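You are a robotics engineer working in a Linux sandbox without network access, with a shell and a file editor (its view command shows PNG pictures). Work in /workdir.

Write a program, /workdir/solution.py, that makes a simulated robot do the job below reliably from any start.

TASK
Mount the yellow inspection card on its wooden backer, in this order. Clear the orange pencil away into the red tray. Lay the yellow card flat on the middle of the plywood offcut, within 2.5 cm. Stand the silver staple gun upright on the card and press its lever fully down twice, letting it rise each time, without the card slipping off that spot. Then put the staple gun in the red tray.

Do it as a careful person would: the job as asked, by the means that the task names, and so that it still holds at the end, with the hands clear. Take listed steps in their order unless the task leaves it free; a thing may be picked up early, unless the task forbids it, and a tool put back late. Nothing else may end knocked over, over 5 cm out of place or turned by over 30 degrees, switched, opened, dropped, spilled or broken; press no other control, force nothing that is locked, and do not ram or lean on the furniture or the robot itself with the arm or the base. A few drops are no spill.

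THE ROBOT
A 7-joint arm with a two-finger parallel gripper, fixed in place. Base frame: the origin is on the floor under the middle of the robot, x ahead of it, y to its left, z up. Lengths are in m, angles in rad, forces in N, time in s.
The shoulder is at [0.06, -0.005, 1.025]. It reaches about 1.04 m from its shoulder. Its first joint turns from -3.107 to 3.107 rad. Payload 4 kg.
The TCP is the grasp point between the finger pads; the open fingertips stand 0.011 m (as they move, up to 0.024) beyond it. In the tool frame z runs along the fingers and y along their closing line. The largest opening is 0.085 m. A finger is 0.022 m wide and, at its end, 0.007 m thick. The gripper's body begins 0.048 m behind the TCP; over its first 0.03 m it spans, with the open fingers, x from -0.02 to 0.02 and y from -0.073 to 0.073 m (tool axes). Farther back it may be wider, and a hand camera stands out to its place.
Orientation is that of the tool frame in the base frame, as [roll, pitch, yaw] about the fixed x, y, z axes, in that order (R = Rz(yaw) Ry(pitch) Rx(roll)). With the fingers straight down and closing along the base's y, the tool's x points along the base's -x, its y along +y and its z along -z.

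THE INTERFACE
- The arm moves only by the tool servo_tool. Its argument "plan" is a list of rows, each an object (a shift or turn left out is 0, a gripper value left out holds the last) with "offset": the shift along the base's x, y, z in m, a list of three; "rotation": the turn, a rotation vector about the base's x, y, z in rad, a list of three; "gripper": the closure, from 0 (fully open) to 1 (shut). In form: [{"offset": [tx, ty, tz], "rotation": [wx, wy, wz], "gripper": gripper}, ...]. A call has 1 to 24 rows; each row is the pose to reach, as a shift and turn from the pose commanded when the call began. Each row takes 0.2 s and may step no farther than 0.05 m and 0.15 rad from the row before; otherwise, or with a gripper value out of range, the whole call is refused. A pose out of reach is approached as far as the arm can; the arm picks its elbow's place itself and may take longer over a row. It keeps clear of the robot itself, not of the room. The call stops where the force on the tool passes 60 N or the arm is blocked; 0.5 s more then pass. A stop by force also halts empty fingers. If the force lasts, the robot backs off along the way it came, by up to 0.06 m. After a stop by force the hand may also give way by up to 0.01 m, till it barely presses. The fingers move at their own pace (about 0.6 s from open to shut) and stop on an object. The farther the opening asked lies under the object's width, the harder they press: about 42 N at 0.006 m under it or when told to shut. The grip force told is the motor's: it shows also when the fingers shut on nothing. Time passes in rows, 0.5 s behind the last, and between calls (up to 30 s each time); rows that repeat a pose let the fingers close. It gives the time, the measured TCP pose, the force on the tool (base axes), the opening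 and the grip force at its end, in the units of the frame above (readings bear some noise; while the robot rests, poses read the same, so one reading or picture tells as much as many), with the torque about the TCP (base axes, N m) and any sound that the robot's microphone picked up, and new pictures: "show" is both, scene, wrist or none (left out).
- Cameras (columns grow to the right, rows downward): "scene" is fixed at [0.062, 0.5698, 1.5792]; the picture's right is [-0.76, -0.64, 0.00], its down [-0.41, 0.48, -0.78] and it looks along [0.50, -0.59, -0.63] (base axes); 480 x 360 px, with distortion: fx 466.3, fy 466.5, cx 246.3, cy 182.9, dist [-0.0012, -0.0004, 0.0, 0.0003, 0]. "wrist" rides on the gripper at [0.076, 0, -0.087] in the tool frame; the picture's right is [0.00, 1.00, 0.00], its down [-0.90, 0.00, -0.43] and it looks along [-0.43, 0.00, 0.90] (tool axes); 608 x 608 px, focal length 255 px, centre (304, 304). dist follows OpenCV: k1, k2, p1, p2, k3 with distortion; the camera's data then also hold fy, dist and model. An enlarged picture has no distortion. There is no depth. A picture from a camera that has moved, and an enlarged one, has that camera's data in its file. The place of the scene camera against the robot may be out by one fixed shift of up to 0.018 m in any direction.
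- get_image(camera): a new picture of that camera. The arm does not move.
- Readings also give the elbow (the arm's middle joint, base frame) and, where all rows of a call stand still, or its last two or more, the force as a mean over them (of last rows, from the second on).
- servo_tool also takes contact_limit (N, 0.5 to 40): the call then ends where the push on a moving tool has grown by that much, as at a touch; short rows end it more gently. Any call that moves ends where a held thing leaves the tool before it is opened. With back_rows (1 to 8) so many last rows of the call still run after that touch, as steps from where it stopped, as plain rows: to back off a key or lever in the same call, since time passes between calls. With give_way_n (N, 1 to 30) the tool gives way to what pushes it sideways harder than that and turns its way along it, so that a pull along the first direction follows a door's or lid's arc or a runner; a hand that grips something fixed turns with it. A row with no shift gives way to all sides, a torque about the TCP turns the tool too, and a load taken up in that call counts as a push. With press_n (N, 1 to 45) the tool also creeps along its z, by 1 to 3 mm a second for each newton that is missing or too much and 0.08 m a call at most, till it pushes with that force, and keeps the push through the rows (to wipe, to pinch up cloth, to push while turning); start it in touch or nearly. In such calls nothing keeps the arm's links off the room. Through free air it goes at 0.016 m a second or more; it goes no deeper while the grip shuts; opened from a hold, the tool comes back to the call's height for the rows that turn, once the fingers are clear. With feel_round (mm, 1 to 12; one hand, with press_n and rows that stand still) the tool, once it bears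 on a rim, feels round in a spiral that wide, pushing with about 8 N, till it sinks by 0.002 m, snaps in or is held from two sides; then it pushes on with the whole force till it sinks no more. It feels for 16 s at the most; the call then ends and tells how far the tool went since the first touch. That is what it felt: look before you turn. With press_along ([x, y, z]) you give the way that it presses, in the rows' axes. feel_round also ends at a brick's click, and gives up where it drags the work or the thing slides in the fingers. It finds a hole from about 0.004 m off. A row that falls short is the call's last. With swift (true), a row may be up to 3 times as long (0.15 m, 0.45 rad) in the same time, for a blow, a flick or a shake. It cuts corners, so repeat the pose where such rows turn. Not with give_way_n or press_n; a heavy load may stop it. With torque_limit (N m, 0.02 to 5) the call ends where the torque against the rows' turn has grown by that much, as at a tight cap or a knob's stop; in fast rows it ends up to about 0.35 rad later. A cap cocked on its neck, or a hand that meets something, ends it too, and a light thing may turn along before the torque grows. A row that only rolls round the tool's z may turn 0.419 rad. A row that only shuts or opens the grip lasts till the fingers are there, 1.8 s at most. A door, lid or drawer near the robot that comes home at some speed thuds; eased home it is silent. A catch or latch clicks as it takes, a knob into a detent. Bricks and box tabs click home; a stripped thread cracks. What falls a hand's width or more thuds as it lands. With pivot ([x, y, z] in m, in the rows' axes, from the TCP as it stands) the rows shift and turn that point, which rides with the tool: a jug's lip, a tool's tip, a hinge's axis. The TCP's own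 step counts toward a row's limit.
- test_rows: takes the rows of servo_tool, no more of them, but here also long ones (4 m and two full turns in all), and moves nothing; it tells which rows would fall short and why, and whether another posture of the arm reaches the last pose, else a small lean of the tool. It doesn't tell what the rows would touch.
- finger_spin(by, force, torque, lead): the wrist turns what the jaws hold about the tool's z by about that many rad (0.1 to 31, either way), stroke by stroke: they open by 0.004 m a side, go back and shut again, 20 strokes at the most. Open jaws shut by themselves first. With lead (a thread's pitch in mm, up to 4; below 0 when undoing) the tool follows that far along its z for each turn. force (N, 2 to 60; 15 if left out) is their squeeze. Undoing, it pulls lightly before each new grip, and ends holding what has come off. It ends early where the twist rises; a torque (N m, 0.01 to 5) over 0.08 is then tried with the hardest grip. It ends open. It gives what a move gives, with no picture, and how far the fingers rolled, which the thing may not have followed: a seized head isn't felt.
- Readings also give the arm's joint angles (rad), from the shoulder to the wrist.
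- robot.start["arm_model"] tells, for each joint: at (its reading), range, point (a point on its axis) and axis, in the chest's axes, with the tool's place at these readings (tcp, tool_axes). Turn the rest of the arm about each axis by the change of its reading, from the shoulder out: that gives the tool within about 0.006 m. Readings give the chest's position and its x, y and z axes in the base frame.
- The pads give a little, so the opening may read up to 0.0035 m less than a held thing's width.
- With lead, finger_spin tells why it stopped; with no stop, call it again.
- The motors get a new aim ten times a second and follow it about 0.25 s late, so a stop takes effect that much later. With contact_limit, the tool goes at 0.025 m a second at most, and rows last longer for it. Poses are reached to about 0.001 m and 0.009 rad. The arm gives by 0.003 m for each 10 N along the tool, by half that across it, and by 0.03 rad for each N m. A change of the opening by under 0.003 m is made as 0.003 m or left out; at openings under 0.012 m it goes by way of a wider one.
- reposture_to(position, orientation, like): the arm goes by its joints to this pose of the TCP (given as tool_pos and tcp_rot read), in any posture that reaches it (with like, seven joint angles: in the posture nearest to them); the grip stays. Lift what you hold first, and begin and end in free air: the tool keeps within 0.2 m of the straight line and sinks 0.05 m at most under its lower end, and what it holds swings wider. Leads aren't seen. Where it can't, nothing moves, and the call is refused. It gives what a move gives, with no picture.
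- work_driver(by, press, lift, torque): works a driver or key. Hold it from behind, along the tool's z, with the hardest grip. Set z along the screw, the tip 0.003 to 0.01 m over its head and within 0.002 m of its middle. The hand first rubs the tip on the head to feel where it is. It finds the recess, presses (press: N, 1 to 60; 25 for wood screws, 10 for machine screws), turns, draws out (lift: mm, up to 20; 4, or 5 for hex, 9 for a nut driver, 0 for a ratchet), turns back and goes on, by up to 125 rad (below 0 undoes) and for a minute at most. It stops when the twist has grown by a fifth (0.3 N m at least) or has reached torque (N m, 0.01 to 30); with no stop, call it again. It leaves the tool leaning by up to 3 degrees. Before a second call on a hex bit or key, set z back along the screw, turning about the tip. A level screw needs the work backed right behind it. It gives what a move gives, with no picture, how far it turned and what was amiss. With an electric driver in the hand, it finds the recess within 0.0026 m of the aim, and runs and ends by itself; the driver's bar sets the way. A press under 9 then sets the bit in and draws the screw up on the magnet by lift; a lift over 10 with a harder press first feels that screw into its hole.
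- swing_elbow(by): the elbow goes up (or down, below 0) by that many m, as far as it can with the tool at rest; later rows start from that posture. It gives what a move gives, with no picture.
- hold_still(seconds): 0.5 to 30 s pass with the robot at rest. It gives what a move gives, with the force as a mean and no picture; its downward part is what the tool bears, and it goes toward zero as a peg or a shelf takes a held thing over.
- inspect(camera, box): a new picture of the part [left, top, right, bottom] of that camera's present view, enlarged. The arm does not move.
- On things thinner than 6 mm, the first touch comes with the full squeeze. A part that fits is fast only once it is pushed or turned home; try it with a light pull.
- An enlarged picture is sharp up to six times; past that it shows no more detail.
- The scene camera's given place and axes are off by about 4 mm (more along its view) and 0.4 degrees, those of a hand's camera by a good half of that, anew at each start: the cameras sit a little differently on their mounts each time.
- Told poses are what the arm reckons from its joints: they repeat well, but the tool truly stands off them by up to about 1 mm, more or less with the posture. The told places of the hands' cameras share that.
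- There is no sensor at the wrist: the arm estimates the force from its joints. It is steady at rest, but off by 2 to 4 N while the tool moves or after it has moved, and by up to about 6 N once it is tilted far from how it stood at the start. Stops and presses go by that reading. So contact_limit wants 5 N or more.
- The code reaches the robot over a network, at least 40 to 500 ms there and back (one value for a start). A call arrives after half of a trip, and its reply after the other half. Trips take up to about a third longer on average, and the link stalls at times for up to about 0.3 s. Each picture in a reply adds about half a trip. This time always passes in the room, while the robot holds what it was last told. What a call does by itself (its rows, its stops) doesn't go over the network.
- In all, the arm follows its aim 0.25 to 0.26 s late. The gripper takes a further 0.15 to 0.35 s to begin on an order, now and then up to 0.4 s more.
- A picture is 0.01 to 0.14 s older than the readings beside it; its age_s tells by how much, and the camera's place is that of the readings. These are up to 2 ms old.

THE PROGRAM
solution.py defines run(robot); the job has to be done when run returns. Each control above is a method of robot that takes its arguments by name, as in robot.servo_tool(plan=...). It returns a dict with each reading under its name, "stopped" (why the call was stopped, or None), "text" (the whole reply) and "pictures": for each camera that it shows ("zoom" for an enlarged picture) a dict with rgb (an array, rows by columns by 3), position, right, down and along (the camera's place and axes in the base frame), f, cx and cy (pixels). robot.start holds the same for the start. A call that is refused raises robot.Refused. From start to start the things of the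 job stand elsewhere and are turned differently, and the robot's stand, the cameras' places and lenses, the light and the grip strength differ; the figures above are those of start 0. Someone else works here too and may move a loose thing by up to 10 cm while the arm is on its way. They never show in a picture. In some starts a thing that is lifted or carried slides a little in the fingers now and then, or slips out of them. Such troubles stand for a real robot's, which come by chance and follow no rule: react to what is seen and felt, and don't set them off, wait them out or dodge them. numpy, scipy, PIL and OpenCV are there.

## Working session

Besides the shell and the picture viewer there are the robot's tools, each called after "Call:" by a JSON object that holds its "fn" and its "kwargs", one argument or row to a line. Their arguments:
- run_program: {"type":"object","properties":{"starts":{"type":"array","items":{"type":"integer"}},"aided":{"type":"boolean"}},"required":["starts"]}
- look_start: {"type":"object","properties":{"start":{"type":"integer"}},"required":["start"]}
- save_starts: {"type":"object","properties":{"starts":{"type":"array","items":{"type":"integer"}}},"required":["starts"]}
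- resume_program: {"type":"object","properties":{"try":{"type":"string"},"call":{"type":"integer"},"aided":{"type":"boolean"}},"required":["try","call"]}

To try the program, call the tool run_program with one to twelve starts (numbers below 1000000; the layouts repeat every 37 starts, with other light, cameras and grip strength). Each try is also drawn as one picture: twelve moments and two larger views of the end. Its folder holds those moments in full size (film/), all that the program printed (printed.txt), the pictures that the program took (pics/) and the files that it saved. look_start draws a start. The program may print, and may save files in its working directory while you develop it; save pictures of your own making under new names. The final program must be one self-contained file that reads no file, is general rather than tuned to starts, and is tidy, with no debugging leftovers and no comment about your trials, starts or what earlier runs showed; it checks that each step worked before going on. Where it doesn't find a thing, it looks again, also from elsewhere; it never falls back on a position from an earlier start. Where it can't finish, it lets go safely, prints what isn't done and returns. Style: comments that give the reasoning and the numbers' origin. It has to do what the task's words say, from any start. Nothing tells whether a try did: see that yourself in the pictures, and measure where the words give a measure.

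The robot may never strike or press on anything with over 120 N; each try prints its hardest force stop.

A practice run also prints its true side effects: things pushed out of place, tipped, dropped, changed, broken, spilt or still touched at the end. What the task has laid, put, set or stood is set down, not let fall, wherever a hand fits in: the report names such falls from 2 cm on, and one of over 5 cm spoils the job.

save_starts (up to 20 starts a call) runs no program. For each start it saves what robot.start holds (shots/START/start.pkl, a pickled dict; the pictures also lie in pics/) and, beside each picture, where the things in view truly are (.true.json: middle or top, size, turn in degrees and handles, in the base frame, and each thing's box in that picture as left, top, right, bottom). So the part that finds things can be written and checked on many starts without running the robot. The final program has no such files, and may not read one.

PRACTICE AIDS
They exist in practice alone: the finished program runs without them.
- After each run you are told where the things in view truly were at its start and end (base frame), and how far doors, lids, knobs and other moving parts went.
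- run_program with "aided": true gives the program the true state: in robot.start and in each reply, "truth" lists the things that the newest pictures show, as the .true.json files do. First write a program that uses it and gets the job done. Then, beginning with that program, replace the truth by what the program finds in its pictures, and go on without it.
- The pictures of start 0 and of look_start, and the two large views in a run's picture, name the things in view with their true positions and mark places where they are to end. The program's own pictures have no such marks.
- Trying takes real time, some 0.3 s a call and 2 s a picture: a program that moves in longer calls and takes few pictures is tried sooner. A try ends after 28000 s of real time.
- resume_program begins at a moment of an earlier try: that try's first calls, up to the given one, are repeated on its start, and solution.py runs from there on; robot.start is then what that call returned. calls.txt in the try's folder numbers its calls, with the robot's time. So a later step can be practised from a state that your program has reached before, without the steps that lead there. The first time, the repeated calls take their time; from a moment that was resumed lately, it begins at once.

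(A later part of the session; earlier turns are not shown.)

```bash
cd /workdir; grep -n "hold gun\|true \|STEP\|PRINT\|set down" runs/038_start7041/log.txt | sed 's/hold gun//; s/  */ /g; s/stopped in row [0-9]*: the force on the tool changed by as much as was asked.*/TOUCH/' | awk '/true/{printf " || %s\n", substr($0,index($0,"true")+5); next} /STEP|PRINT|set down/{print; next} {printf "%s", $0}' | sed 's/^[0-9]*: //; s/T \[[^]]*\]//' | cut -c1-230 | head -120
```

```text
26:STEP move_pencil t 46.7
44:set down dz 0.0 w 0.0141
52:STEP slide_card_to_edge t 106.6
75:STEP move_card t 158.7
86:STEP stand_gun_on_card t 220.4
t 238.3 [ 0.6142 -0.0945 0.9885] F [ 0.7 0.5 -9. ]  w 0.0336 grip 17.8 go [] || 1 in hand [-0.0054 -0.0004 0.0421] tilt 0 yaw -81.0 z [0.899, 1.0]
t 240.1 [ 0.5613 -0.0786 1.0031] F [ 1. 1.5 -7.7]  w 0.0336 grip 17.6 go [] || 2 in hand [-0.0056 0.0003 0.0417] tilt 0 yaw -86.0 z [0.914, 1.015]
t 241.6 [ 0.5045 -0.047 1.0158] F [ 0. 0.7 -7.3]  w 0.0336 grip 17.5 go [] || 3 in hand [-0.005 -0.0003 0.0423] tilt 0 yaw -100.0 z [0.926, 1.027]
t 243.2 [ 0.445 -0.0149 1.0147] F [-0.1 1.7 -7. ]  w 0.0336 grip 17.5 go [] || 4 in hand [-0.0047 -0.0006 0.0422] tilt 0 yaw -111.0 z [0.925, 1.026]
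t 244.2 [ 0.4263 -0.0147 1.0145] F [-0.2 1.2 -9.3]  w 0.0336 grip 17.3 go [] || 5 in hand [-0.0049 -0.0011 0.042 ] tilt 0 yaw -112.0 z [0.925, 1.026]
t 247.1 [ 0.4277 -0.0144 1.0144] F [ 0.3 0.8 -9.6]  w 0.0336 grip 17.8 go [] || 6 in hand [-0.0045 -0.001 0.0418] tilt 0 yaw -112.0 z [0.925, 1.026]
t 248.1 [ 0.4276 -0.0148 1.0099] F [ 0.9 2.4 -8. ]  w 0.0336 grip 17.7 feel [] || 7 in hand [-0.0047 0.0001 0.0414] tilt 0 yaw -112.0 z [0.92, 1.021]
t 251.5 [ 0.4283 -0.0154 0.9901] F [-1.2 2.1 -5.5]  w 0.0336 grip 17.8 feel TOUCH || 8 in hand [-0.005 -0.0002 0.0418] tilt 0 yaw -112.0 z [0.901, 1.001]
t 252.8 [ 0.4279 -0.0149 0.9906] F [-0.7 0.8 -7.3]  w 0.0336 grip 17.4 feel TOUCH || 9 in hand [-0.0049 -0.0005 0.0421] tilt 0 yaw -112.0 z [0.901, 1.002]
118:set down dz 0.0007 w 0.0336
123:STEP press_lever t 261.3
136:STEP press_lever t 289.9
157:STEP put_gun_away t 330.2
t 350.5 [ 0.4295 -0.0174 1.006 ] F [ -0.4 1.1 -11.6]  w 0.0357 grip 17.1 go [] || 10 in hand [0.0163 0.0003 0.0452] tilt 7 yaw -112.0 z [0.898, 1.02]
t 352.5 [0.4244 0.0056 1.0143] F [-0.1 2.6 -8.2]  w 0.0351 grip 17.2 go [] || 11 in hand [0.0195 0.0005 0.0459] tilt 10 yaw -83.0 z [0.9, 1.029]
t 354.1 [0.4215 0.0176 1.0181] F [ 0.2 1.9 -8.3]  w 0.0348 grip 17.1 go [] || 12 in hand [0.0199 0.0009 0.0466] tilt 10 yaw -53.0 z [0.903, 1.033]
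t 355.6 [0.4174 0.0301 1.0231] F [-1.1 -0.5 -8.7]  w 0.0348 grip 17.8 go [] || 13 in hand [0.0208 0.0009 0.046 ] tilt 11 yaw -22.0 z [0.907, 1.039]
t 357.2 [0.4145 0.0419 1.0302] F [ 0.6 1.4 -8.9]  w 0.0348 grip 17.6 go [] || 14 in hand [ 0.0214 -0.0003 0.0469] tilt 11 yaw 8.0 z [0.913, 1.046]
t 358.7 [0.4102 0.0538 1.0359] F [-0.9 -0.8 -7.9]  w 0.0348 grip 16.9 go [] || 15 in hand [0.0218 0.0003 0.0463] tilt 12 yaw 39.0 z [0.918, 1.052]
t 360.2 [0.407 0.0661 1.0425] F [ 0.5 0.3 -8.3]  w 0.0348 grip 17.2 go [] || 16 in hand [0.0217 0.0002 0.0472] tilt 12 yaw 69.0 z [0.924, 1.059]
t 361.5 [0.407 0.0654 1.0418] F [ -0.6 1.4 -10.1]  w 0.0348 grip 17.1 follow [] || 17 in hand [0.0211 0.0002 0.0467] tilt 12 yaw 70.0 z [0.924, 1.058]
t 363.0 [0.4037 0.0777 1.0479] F [-1.4 -0.8 -8.7]  w 0.0348 grip 17.5 go [] || 18 in hand [ 0.0217 -0.0006 0.0464] tilt 12 yaw 100.0 z [0.929, 1.065]
t 364.7 [0.4267 0.131 1.0502] F [-0.4 1.8 -7. ]  w 0.0345 grip 17.6 go [] || 19 in hand [ 0.023 -0.0002 0.0472] tilt 12 yaw 129.0 z [0.93, 1.067]
t 366.4 [0.4592 0.1983 1.0522] F [-1.4 2. -8.7]  w 0.0345 grip 17.2 go [] || 20 in hand [ 0.0226 -0.0013 0.0462] tilt 13 yaw 157.0 z [0.932, 1.07]
t 368.0 [0.4826 0.2701 1.0495] F [ 0.5 -0.6 -9.5]  w 0.0315 grip 19.7 go [] || 21 in hand [ 0.0142 -0.0016 0.0552] tilt 2 yaw 173.0 z [0.942, 1.049]
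t 369.3 [0.4823 0.27 1.0499] F [-0.4 -0.9 -9.9]  w 0.0315 grip 19.8 follow [] || 22 in hand [ 0.0137 -0.0021 0.0548] tilt 2 yaw 173.0 z [0.942, 1.049]
192:PRINT Setback: the gun slid down in the fingers. Looking again.
t 370.2 [0.4823 0.2702 1.0498] F [ 0.4 -0.3 -9.8]  w 0.0315 grip 19.6 run [] || 23 in hand [ 0.0137 -0.0023 0.0548] tilt 2 yaw 173.0 z [0.942, 1.049]
t 372.1 [0.482 0.2702 1.0995] F [ -0.9 2.1 -11.4]  w 0.0315 grip 19.3 go [] || 24 in hand [ 0.0146 -0.0024 0.055 ] tilt 2 yaw 173.0 z [0.991, 1.099]
t 374.0 [0.4874 0.2332 1.129 ] F [ 0.9 4.5 -9.2]  w 0.0315 grip 19.4 go [] || 25 in hand [ 0.0147 -0.0022 0.0555] tilt 2 yaw 165.0 z [1.021, 1.128]
t 375.5 [0.4282 0.1904 1.1143] F [-0.3 -0.6 -9.8]  w 0.0312 grip 19.4 go [] || 26 in hand [ 0.014 -0.0012 0.0552] tilt 2 yaw 136.0 z [1.006, 1.114]
t 377.1 [0.3714 0.148 1.1011] F [ 1.9 1.7 -8.6]  w 0.0312 grip 19.8 go [] || 27 in hand [ 0.0147 -0.0009 0.0556] tilt 3 yaw 106.0 z [0.992, 1.101]
t 378.6 [0.313 0.1038 1.0874] F [ 0.2 1.3 -8.9]  w 0.0312 grip 19.4 go [] || 28 in hand [ 0.0149 -0.0001 0.0548] tilt 2 yaw 76.0 z [0.979, 1.087]
t 380.1 [0.2988 0.0684 1.0796] F [-0.6 0.9 -8.3]  w 0.0312 grip 20.0 go [] || 29 in hand [ 0.0146 -0.0003 0.0551] tilt 3 yaw 46.0 z [0.971, 1.079]
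t 381.6 [0.3221 0.0372 1.077 ] F [-0.8 0.3 -8.6]  w 0.0312 grip 20.3 go [] || 30 in hand [ 0.0143 -0.0003 0.0556] tilt 3 yaw 15.0 z [0.968, 1.077]
t 383.2 [0.3462 0.0081 1.0759] F [-0.2 3.8 -9.1]  w 0.0312 grip 19.6 go [] || 31 in hand [ 0.0154 -0.0009 0.0551] tilt 2 yaw -16.0 z [0.968, 1.075]
t 384.8 [ 0.3707 -0.0221 1.0747] F [-2.6 2.4 -9.5]  w 0.0312 grip 19.9 go [] || 32 in hand [ 0.0149 -0.0003 0.0551] tilt 3 yaw -47.0 z [0.966, 1.074]
t 386.3 [ 0.3955 -0.0524 1.0725] F [ -1.3 2.4 -10.4]  w 0.0312 grip 19.8 go [] || 33 in hand [ 0.015 -0.0001 0.0547] tilt 3 yaw -77.0 z [0.963, 1.072]
t 387.8 [ 0.4217 -0.034 1.0663] F [ -1.6 0.7 -10.6]  w 0.0312 grip 20.0 go [] || 34 in hand [ 0.0163 -0.0006 0.0548] tilt 3 yaw -106.0 z [0.956, 1.066]
t 388.8 [ 0.4292 -0.018 1.0637] F [-1.5 0.4 -8.3]  w 0.0312 grip 19.6 go [] || 35 in hand [ 0.0157 -0.0002 0.0545] tilt 3 yaw -112.0 z [0.954, 1.063]
t 389.7 [ 0.4294 -0.0176 1.0632] F [-1. -0.5 -9.3]  w 0.0312 grip 19.7 back_off [] || 36 in hand [ 0.0164 -0.0001 0.0547] tilt 3 yaw -112.0 z [0.953, 1.063]
t 392.9 [ 0.4297 -0.0181 1.0278] F [-1.5 1. -7.7]  w 0.0312 grip 19.9 feel [] || 37 in hand [ 0.0155 -0.0006 0.0548] tilt 3 yaw -112.0 z [0.918, 1.027]
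t 395.6 [ 0.4289 -0.0171 1.0059] F [-0.3 -0.8 -4. ]  w 0.0312 grip 19.6 feel TOUCH || 38 in hand [0.0127 0.0001 0.0565] tilt 1 yaw -112.0 z [0.901, 1.001]
t 397.1 [ 0.4291 -0.0169 1.0059] F [ 0.3 -1.2 -5. ]  w 0.0312 grip 19.4 feel TOUCH || 39 in hand [0.0129 0.0002 0.0564] tilt 1 yaw -112.0 z [0.901, 1.001]
243:STEP put_gun_away t 417.9
t 446.8 [ 0.4309 -0.0158 1.0071] F [ 0.2 0.1 -9.1]  w 0.0345 grip 16.3 go [] || 40 in hand [0.0173 0.0001 0.0458] tilt 7 yaw -111.0 z [0.898, 1.019]
t 449.8 [ 0.4311 -0.0157 1.008 ] F [-1.8 -0.2 -6.6]  w 0.0345 grip 15.2 go [] || 41 in hand [0.018 0.0006 0.0464] tilt 7 yaw -81.0 z [0.898, 1.021]
t 451.3 [ 0.431 -0.0172 1.0098] F [-1.7 1.5 -8.2]  w 0.0345 grip 15.6 go [] || 42 in hand [0.0186 0.0005 0.047 ] tilt 8 yaw -50.0 z [0.898, 1.023]
t 452.9 [ 0.4313 -0.0157 1.0108] F [-1.9 2.8 -9.4]  w 0.0339 grip 15.3 go [] || 43 in hand [0.02 0.0008 0.0462] tilt 9 yaw -20.0 z [0.897, 1.024]
t 454.5 [ 0.4316 -0.0176 1.0135] F [-0.4 3.3 -6.9]  w 0.0339 grip 14.7 go [] || 44 in hand [0.0205 0. 0.0467] tilt 10 yaw 11.0 z [0.898, 1.028]
t 456.0 [ 0.4324 -0.0171 1.0136] F [ 0.2 0.3 -8.6]  w 0.0339 grip 14.6 go [] || 45 in hand [ 0.0204 -0.0001 0.0469] tilt 10 yaw 41.0 z [0.898, 1.028]
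t 457.6 [ 0.4308 -0.0163 1.0163] F [-0.4 0.3 -8.6]  w 0.0336 grip 14.9 go [] || 46 in hand [ 0.0216 -0.0004 0.0469] tilt 11 yaw 72.0 z [0.898, 1.031]
t 459.1 [ 0.4302 -0.017 1.0176] F [ -2. -0.2 -10.7]  w 0.0336 grip 13.8 go [] || 47 in hand [ 0.0235 -0.0012 0.0473] tilt 12 yaw 102.0 z [0.897, 1.033]
t 461.1 [ 0.4302 -0.0158 1.0195] F [ 0.8 2.6 -10.4]  w 0.0336 grip 17.4 go [] || 48 in hand [ 0.0256 -0.0015 0.0471] tilt 13 yaw 134.0 z [0.897, 1.035]
t 462.7 [0.4465 0.0564 1.0326] F [ -1.3 -0.4 -11.7]  w 0.0336 grip 17.5 go [] || 49 in hand [ 0.0248 -0.0014 0.0476] tilt 13 yaw 133.0 z [0.91, 1.048]
t 464.3 [0.4655 0.1253 1.0428] F [ 0. 0. -9.]  w 0.0336 grip 17.5 go [] || 50 in hand [ 0.0251 -0.001 0.0477] tilt 13 yaw 131.0 z [0.92, 1.058]
t 465.8 [0.4824 0.1967 1.0535] F [ 0.3 -0.2 -10.3]  w 0.0336 grip 17.3 go [] || 51 in hand [ 0.0248 -0.0011 0.0476] tilt 13 yaw 130.0 z [0.931, 1.069]
t 467.1 [0.4827 0.1964 1.0545] F [-0.1 0.8 -9.5]  w 0.0336 grip 16.9 follow [] || 52 in hand [ 0.0245 -0.0004 0.0477] tilt 13 yaw 129.0 z [0.932, 1.07]
t 469.1 [0.4901 0.2697 1.0519] F [ -0.7 1.4 -10.5]  w 0.0312 grip 19.8 go [] || 53 in hand [ 0.0154 -0.0013 0.0538] tilt 4 yaw 153.0 z [0.942, 1.053]
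t 470.4 [0.4902 0.2697 1.0519] F [ 0.2 1.4 -10.6]  w 0.0312 grip 19.9 follow [] || 54 in hand [ 0.0155 -0.0014 0.0537] tilt 4 yaw 153.0 z [0.942, 1.053]
283:PRINT Setback: the gun slid down in the fingers. Looking again.
t 471.4 [0.4902 0.2697 1.0518] F [ 0.2 1.4 -10.6]  w 0.0312 grip 19.4 run [] || 55 in hand [ 0.0154 -0.0014 0.0536] tilt 4 yaw 153.0 z [0.942, 1.053]
t 473.3 [0.4907 0.2694 1.1013] F [ -0.5 2.9 -10.2]  w 0.0312 grip 19.3 go [] || 56 in hand [ 0.0162 -0.0014 0.0538] tilt 4 yaw 153.0 z [0.991, 1.103]
t 475.2 [0.5073 0.2228 1.1434] F [-1.4 2.5 -8.5]  w 0.0312 grip 18.8 go [] || 57 in hand [ 0.0158 -0.0006 0.054 ] tilt 4 yaw 139.0 z [1.033, 1.145]
t 476.8 [0.4706 0.1736 1.1352] F [ 0.2 2.3 -10. ]  w 0.0312 grip 18.9 go [] || 58 in hand [ 0.0161 -0.0012 0.0538] tilt 3 yaw 125.0 z [1.026, 1.136]
t 478.3 [0.4167 0.1232 1.1084] F [ 1.8 0.4 -9.7]  w 0.0312 grip 19.0 go [] || 59 in hand [ 0.0159 -0.0013 0.0541] tilt 3 yaw 110.0 z [0.999, 1.11]
t 479.9 [0.3618 0.0734 1.0819] F [-0.3 3.8 -8.4]  w 0.0312 grip 19.1 go [] || 60 in hand [ 0.0159 -0.0008 0.0535] tilt 4 yaw 94.0 z [0.972, 1.084]
t 481.6 [0.3222 0.0325 1.0619] F [-0.2 0.3 -9.3]  w 0.0312 grip 19.1 go [] || 61 in hand [ 0.0155 -0.0002 0.0537] tilt 4 yaw 76.0 z [0.953, 1.064]
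t 483.1 [0.3226 0.0235 1.0644] F [ 0.6 2.6 -9. ]  w 0.0312 grip 19.2 go [] || 62 in hand [ 0.0163 -0.0004 0.054 ] tilt 3 yaw 46.0 z [0.955, 1.065]
t 484.7 [0.3237 0.0126 1.0666] F [-0.7 1.2 -9.9]  w 0.0312 grip 19.7 go [] || 63 in hand [ 0.0164 -0.0004 0.054 ] tilt 4 yaw 16.0 z [0.956, 1.068]
t 486.2 [0.3251 0.0022 1.0691] F [-1.5 0.9 -8.1]  w 0.0312 grip 19.7 go [] || 64 in hand [ 0.0158 -0.0005 0.0538] tilt 4 yaw -14.0 z [0.959, 1.07]
t 487.8 [ 0.3252 -0.0083 1.0714] F [-1.5 3.3 -9.7]  w 0.0312 grip 19.1 go [] || 65 in hand [ 0.0162 -0.0002 0.0539] tilt 4 yaw -44.0 z [0.961, 1.073]
t 489.3 [ 0.3274 -0.018 1.0735] F [-1.1 0.7 -8.7]  w 0.0312 grip 19.5 go [] || 66 in hand [ 0.017 -0.0004 0.0535] tilt 4 yaw -74.0 z [0.963, 1.075]
t 490.8 [ 0.3273 -0.0279 1.0754] F [-0.3 1.3 -9. ]  w 0.0312 grip 19.3 go [] || 67 in hand [ 0.0171 -0.0006 0.0534] tilt 4 yaw -104.0 z [0.965, 1.077]
t 492.3 [ 0.3793 -0.0226 1.0696] F [ -0.6 2.2 -10.4]  w 0.0312 grip 18.9 go [] || 68 in hand [ 0.0178 -0. 0.0531] tilt 4 yaw -111.0 z [0.958, 1.071]
t 493.7 [ 0.4309 -0.0161 1.0634] F [-2.4 1.2 -9.9]  w 0.0312 grip 18.9 go [] || 69 in hand [ 0.0171 -0.0002 0.0533] tilt 4 yaw -111.0 z [0.952, 1.065]
t 494.6 [ 0.4307 -0.0165 1.0636] F [ -1.6 0.9 -10.3]  w 0.0312 grip 18.5 back_off [] || 70 in hand [ 0.0169 -0.0002 0.0537] tilt 4 yaw -111.0 z [0.953, 1.065]
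t 497.8 [ 0.4315 -0.0165 1.0281] F [ 0.7 1.5 -8.1]  w 0.0312 grip 19.1 feel [] || 71 in hand [ 0.0171 -0.0004 0.0541] tilt 4 yaw -111.0 z [0.917, 1.03]
t 500.7 [ 0.4302 -0.0168 1.0025] F [-1.4 1.2 -6. ]  w 0.0312 grip 19.0 feel TOUCH || 72 in hand [ 0.0137 -0.0005 0.0555] tilt 1 yaw -111.0 z [0.898, 0.999]
t 502.1 [ 0.4301 -0.0167 1.0025] F [-0.2 2.4 -4.2]  w 0.0312 grip 18.7 feel TOUCH || 73 in hand [ 0.013 -0.0001 0.0559] tilt 1 yaw -111.0 z [0.898, 0.999]
331:STEP stand_gun_aside t 511.9
t 534.1 [ 0.4305 -0.0173 1.0103] F [ -0.3 3.3 -10.2]  w 0.0333 grip 18.0 go [] || 74 in hand [ 0.0029 -0.0004 0.0458] tilt 2 yaw -111.0 z [0.914, 1.02]
t 535.9 [ 0.5024 -0.0178 1.0106] F [-1.4 1.3 -6.8]  w 0.0327 grip 18.1 go [] || 75 in hand [0.0033 0.0003 0.0461] tilt 3 yaw -106.0 z [0.913, 1.021]
342:PRINT Setback: the gun slid down in the fingers. Looking again.
t 536.9 [ 0.5021 -0.0178 1.0108] F [-2.4 0.6 -6.7]  w 0.0327 grip 18.4 run [] || 76 in hand [ 0.0042 -0.0002 0.0459] tilt 3 yaw -106.0 z [0.913, 1.021]
t 538.8 [ 0.5019 -0.0175 1.0608] F [ 0. 3. -9.9]  w 0.0327 grip 18.1 go [] || 77 in hand [ 0.0048 -0.0005 0.0467] tilt 3 yaw -105.0 z [0.962, 1.071]
t 540.6 [ 0.4312 -0.0176 1.0651] F [ 1.2 1.3 -11.8]  w 0.0327 grip 17.6 go [] || 78 in hand [0.0045 0.0002 0.0471] tilt 3 yaw -110.0 z [0.965, 1.076]
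t 541.6 [ 0.4315 -0.0177 1.0648] F [ 1.7 1.1 -11.4]  w 0.0327 grip 17.9 back_off [] || 79 in hand [0.0044 0.0005 0.0469] tilt 3 yaw -110.0 z [0.965, 1.076]
t 544.8 [ 0.4312 -0.0169 1.0291] F [-0.3 1.3 -9. ]  w 0.0327 grip 17.7 feel [] || 80 in hand [ 0.0047 -0.0001 0.046 ] tilt 4 yaw -110.0 z [0.929, 1.04]
t 548.1 [ 0.4314 -0.0181 0.9978] F [-0.4 0.1 -7.5]  w 0.0327 grip 18.1 feel TOUCH || 81 in hand [0.0051 0.0001 0.0466] tilt 3 yaw -110.0 z [0.898, 1.008]
t 549.7 [ 0.4315 -0.0177 0.9962] F [ 0. 0.6 -9.8]  w 0.0327 grip 17.9 feel TOUCH || 82 in hand [0.0044 0.0003 0.0463] tilt 3 yaw -110.0 z [0.898, 1.006]
371:STEP stand_gun_aside t 566.4
t 588.1 [ 0.4315 -0.0198 1.0091] F [ 0.4 1.5 -10.5]  w 0.0333 grip 17.3 go [] || 83 in hand [ 0.0019 -0.0004 0.0449] tilt 1 yaw -110.0 z [0.916, 1.018]
t 590.0 [ 0.4843 -0.0078 1.0127] F [-2.1 1.7 -8.5]  w 0.0333 grip 17.7 go [] || 84 in hand [ 0.0038 -0.0003 0.0458] tilt 2 yaw -104.0 z [0.916, 1.023]
t 591.5 [ 0.5557 -0.0066 1.0049] F [ -2.3 0.9 -10.5]  w 0.0333 grip 17.9 go [] || 85 in hand [0.005 0.0005 0.0467] tilt 3 yaw -98.0 z [0.906, 1.015]
t 593.2 [ 0.6262 -0.0156 0.9942] F [-1.2 0.4 -7.7]  w 0.0333 grip 17.2 go [] || 86 in hand [0.0057 0.0001 0.0456] tilt 3 yaw -91.0 z [0.895, 1.005]
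t 594.1 [ 0.6446 -0.0131 0.9935] F [ 0.9 0.9 -10. ]  w 0.0333 grip 17.1 go [] || 87 in hand [ 0.0061 -0.0004 0.0457] tilt 3 yaw -90.0 z [0.893, 1.004]
t 596.8 [ 0.6449 -0.0125 0.9879] F [-0.6 0.2 -8. ]  w 0.0333 grip 17.3 feel [] || 88 in hand [ 0.006 -0.0001 0.0462] tilt 4 yaw -90.0 z [0.888, 0.999]
t 599.1 [ 0.6452 -0.0125 0.9782] F [-1.4 2.4 -5.4]  w 0.0333 grip 17.1 feel TOUCH || 89 in hand [0.0052 0.0002 0.0459] tilt 3 yaw -90.0 z [0.88, 0.989]
t 600.6 [ 0.6447 -0.0123 0.9764] F [ 0. 2.2 -8.9]  w 0.0333 grip 16.7 feel TOUCH || 90 in hand [ 0.003 -0.0005 0.0459] tilt 2 yaw -90.0 z [0.88, 0.986]
400:set down dz 0.0081 w 0.0333
408:STEP slide_card_to_edge t 613.0
432:STEP move_card t 663.0
441:STEP centre_card t 704.6
458:STEP stand_gun_on_card t 737.5
t 757.1 [ 0.646 -0.0105 0.9881] F [ -1.2 0.8 -11.2]  w 0.036 grip 15.5 go [] || 91 in hand [-0.0059 0.0001 0.041 ] tilt 2 yaw -90.0 z [0.895, 1.001]
t 758.8 [ 0.5865 -0.0128 1.0045] F [ 1.5 1.6 -10.6]  w 0.0357 grip 15.6 go [] || 92 in hand [-0.0079 -0.0002 0.0417] tilt 3 yaw -101.0 z [0.908, 1.019]
t 760.4 [ 0.5179 -0.0138 1.0131] F [ 0.2 3. -7.4]  w 0.0357 grip 15.6 go [] || 93 in hand [-0.0077 0.0001 0.0414] tilt 4 yaw -103.0 z [0.916, 1.028]
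t 761.9 [ 0.4437 -0.0157 1.015 ] F [-1.3 0.8 -7.6]  w 0.0357 grip 15.9 go [] || 94 in hand [-0.0091 -0.0005 0.0418] tilt 4 yaw -111.0 z [0.917, 1.029]
t 763.0 [ 0.4262 -0.0158 1.0134] F [ 0.5 2.1 -9.7]  w 0.0357 grip 15.9 go [] || 95 in hand [-0.0093 -0. 0.041 ] tilt 5 yaw -112.0 z [0.915, 1.029]
t 765.2 [ 0.4247 -0.0157 1.0087] F [-0.3 1. -9.1]  w 0.0357 grip 16.0 feel [] || 96 in hand [-0.0093 0.0005 0.0413] tilt 5 yaw -112.0 z [0.91, 1.024]
t 767.6 [ 0.4245 -0.0157 0.9983] F [-0.1 1.5 -7.5]  w 0.0357 grip 15.2 feel TOUCH || 97 in hand [-0.0088 -0.0004 0.0412] tilt 4 yaw -112.0 z [0.9, 1.013]
t 769.2 [ 0.4258 -0.0159 0.9953] F [-2.6 0. -8.6]  w 0.0357 grip 15.5 feel TOUCH || 98 in hand [-0.0077 -0.0003 0.0417] tilt 3 yaw -112.0 z [0.9, 1.008]
t 770.5 [ 0.4253 -0.0163 0.9945] F [-1.3 1.9 -7.2]  w 0.0357 grip 14.7 feel TOUCH || 99 in hand [-0.0059 -0.0004 0.0415] tilt 2 yaw -112.0 z [0.9, 1.007]
491:set down dz 0.0055 w 0.0357
```

```bash
cd /workdir; ls; ls dev src; wc -l src/*.py; cat dev/build.sh; cat dev/hooks_hold.py
```

```text
__pycache__
dev
pics
runs
shots
solution.py
src
start0
view
dev:
base.py
build.sh
data.py
edge_stats.py
edge_stats2.py
exp_drop.py
exp_lay.py
exp_room.py
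exp_survey.py
exp_survey2.py
exp_turn.py
fake.py
hooks.py
hooks_eyes.py
hooks_hold.py
kin.py
meas.py
mkhulls.py
mont.py
replay_png.py
show.py
summ.py
summ2.py
summ3.py
summ4.py
synth.py
t1.py
t2.py
t3.py
t4.py
t_bit.py
t_bit2.py
t_bit3.py
t_bit4.py
t_cal.py
t_col.py
t_fit.py
t_hull.py
t_look.py
t_pencil.py
t_prof.py
t_search.py
t_slide.py
truth_eyes.py

src:
a_head.py
b_arm.py
c_room.py
d_eyes.py
e_job.py
  178 src/a_head.py
  140 src/b_arm.py
  214 src/c_room.py
  516 src/d_eyes.py
  871 src/e_job.py
 1919 total
#!/bin/bash
cd /workdir
case $1 in
truth) cat src/a_head.py src/b_arm.py src/c_room.py dev/truth_eyes.py src/e_job.py dev/hooks.py > solution.py;;
dev) cat src/a_head.py src/b_arm.py src/c_room.py src/d_eyes.py src/e_job.py dev/hooks_eyes.py dev/hooks.py > solution.py;;
final) cat src/a_head.py src/b_arm.py src/c_room.py src/d_eyes.py src/e_job.py > solution.py;;
esac
python3 -m py_compile solution.py

# ---- verbose log while something is held; with truth, also the true pose in the hand
_read2=Arm.read
def _rd2(self,reply):
    _read2(self,reply)
    J=globals().get('JOB'); h=getattr(J,'held',None)
    if h and h.name in VERBOSE:
        log('  hold',h.name,'t',reply['clock'],self.pose.p,'F',self.force,'T',np.array(reply['ft_torque']),'w',self.opening,'grip',reply['finger_force'],sys._getframe(3).f_code.co_name,(reply['stopped'] or '')[:90],[l for l in reply['text'].split('\n') if l.startswith('heard')])
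        if PEEK:
            r=self.robot.get_image(camera='wrist'); SNAPS2[0]+=1
            for t in r.get('truth') or ():
                if t['name']==NAMES[h.name]:
                    log('      true',SNAPS2[0],'in hand',(np.array(t['centre'])-self.pose.p)@self.pose.R,'tilt',t['tilt'],'yaw',t['yaw'],'z',t['foot_top_z'])
            pickle.dump(dict(pic=r['pictures']['wrist'],all=r.get('truth'),pose=tuple(self.pose),opening=self.opening,held=h.name,load=h.load),open(f'h{SNAPS2[0]:03d}.pkl','wb'))
Arm.read=_rd2
VERBOSE=('gun',); PEEK=True; SNAPS2=[0]
```

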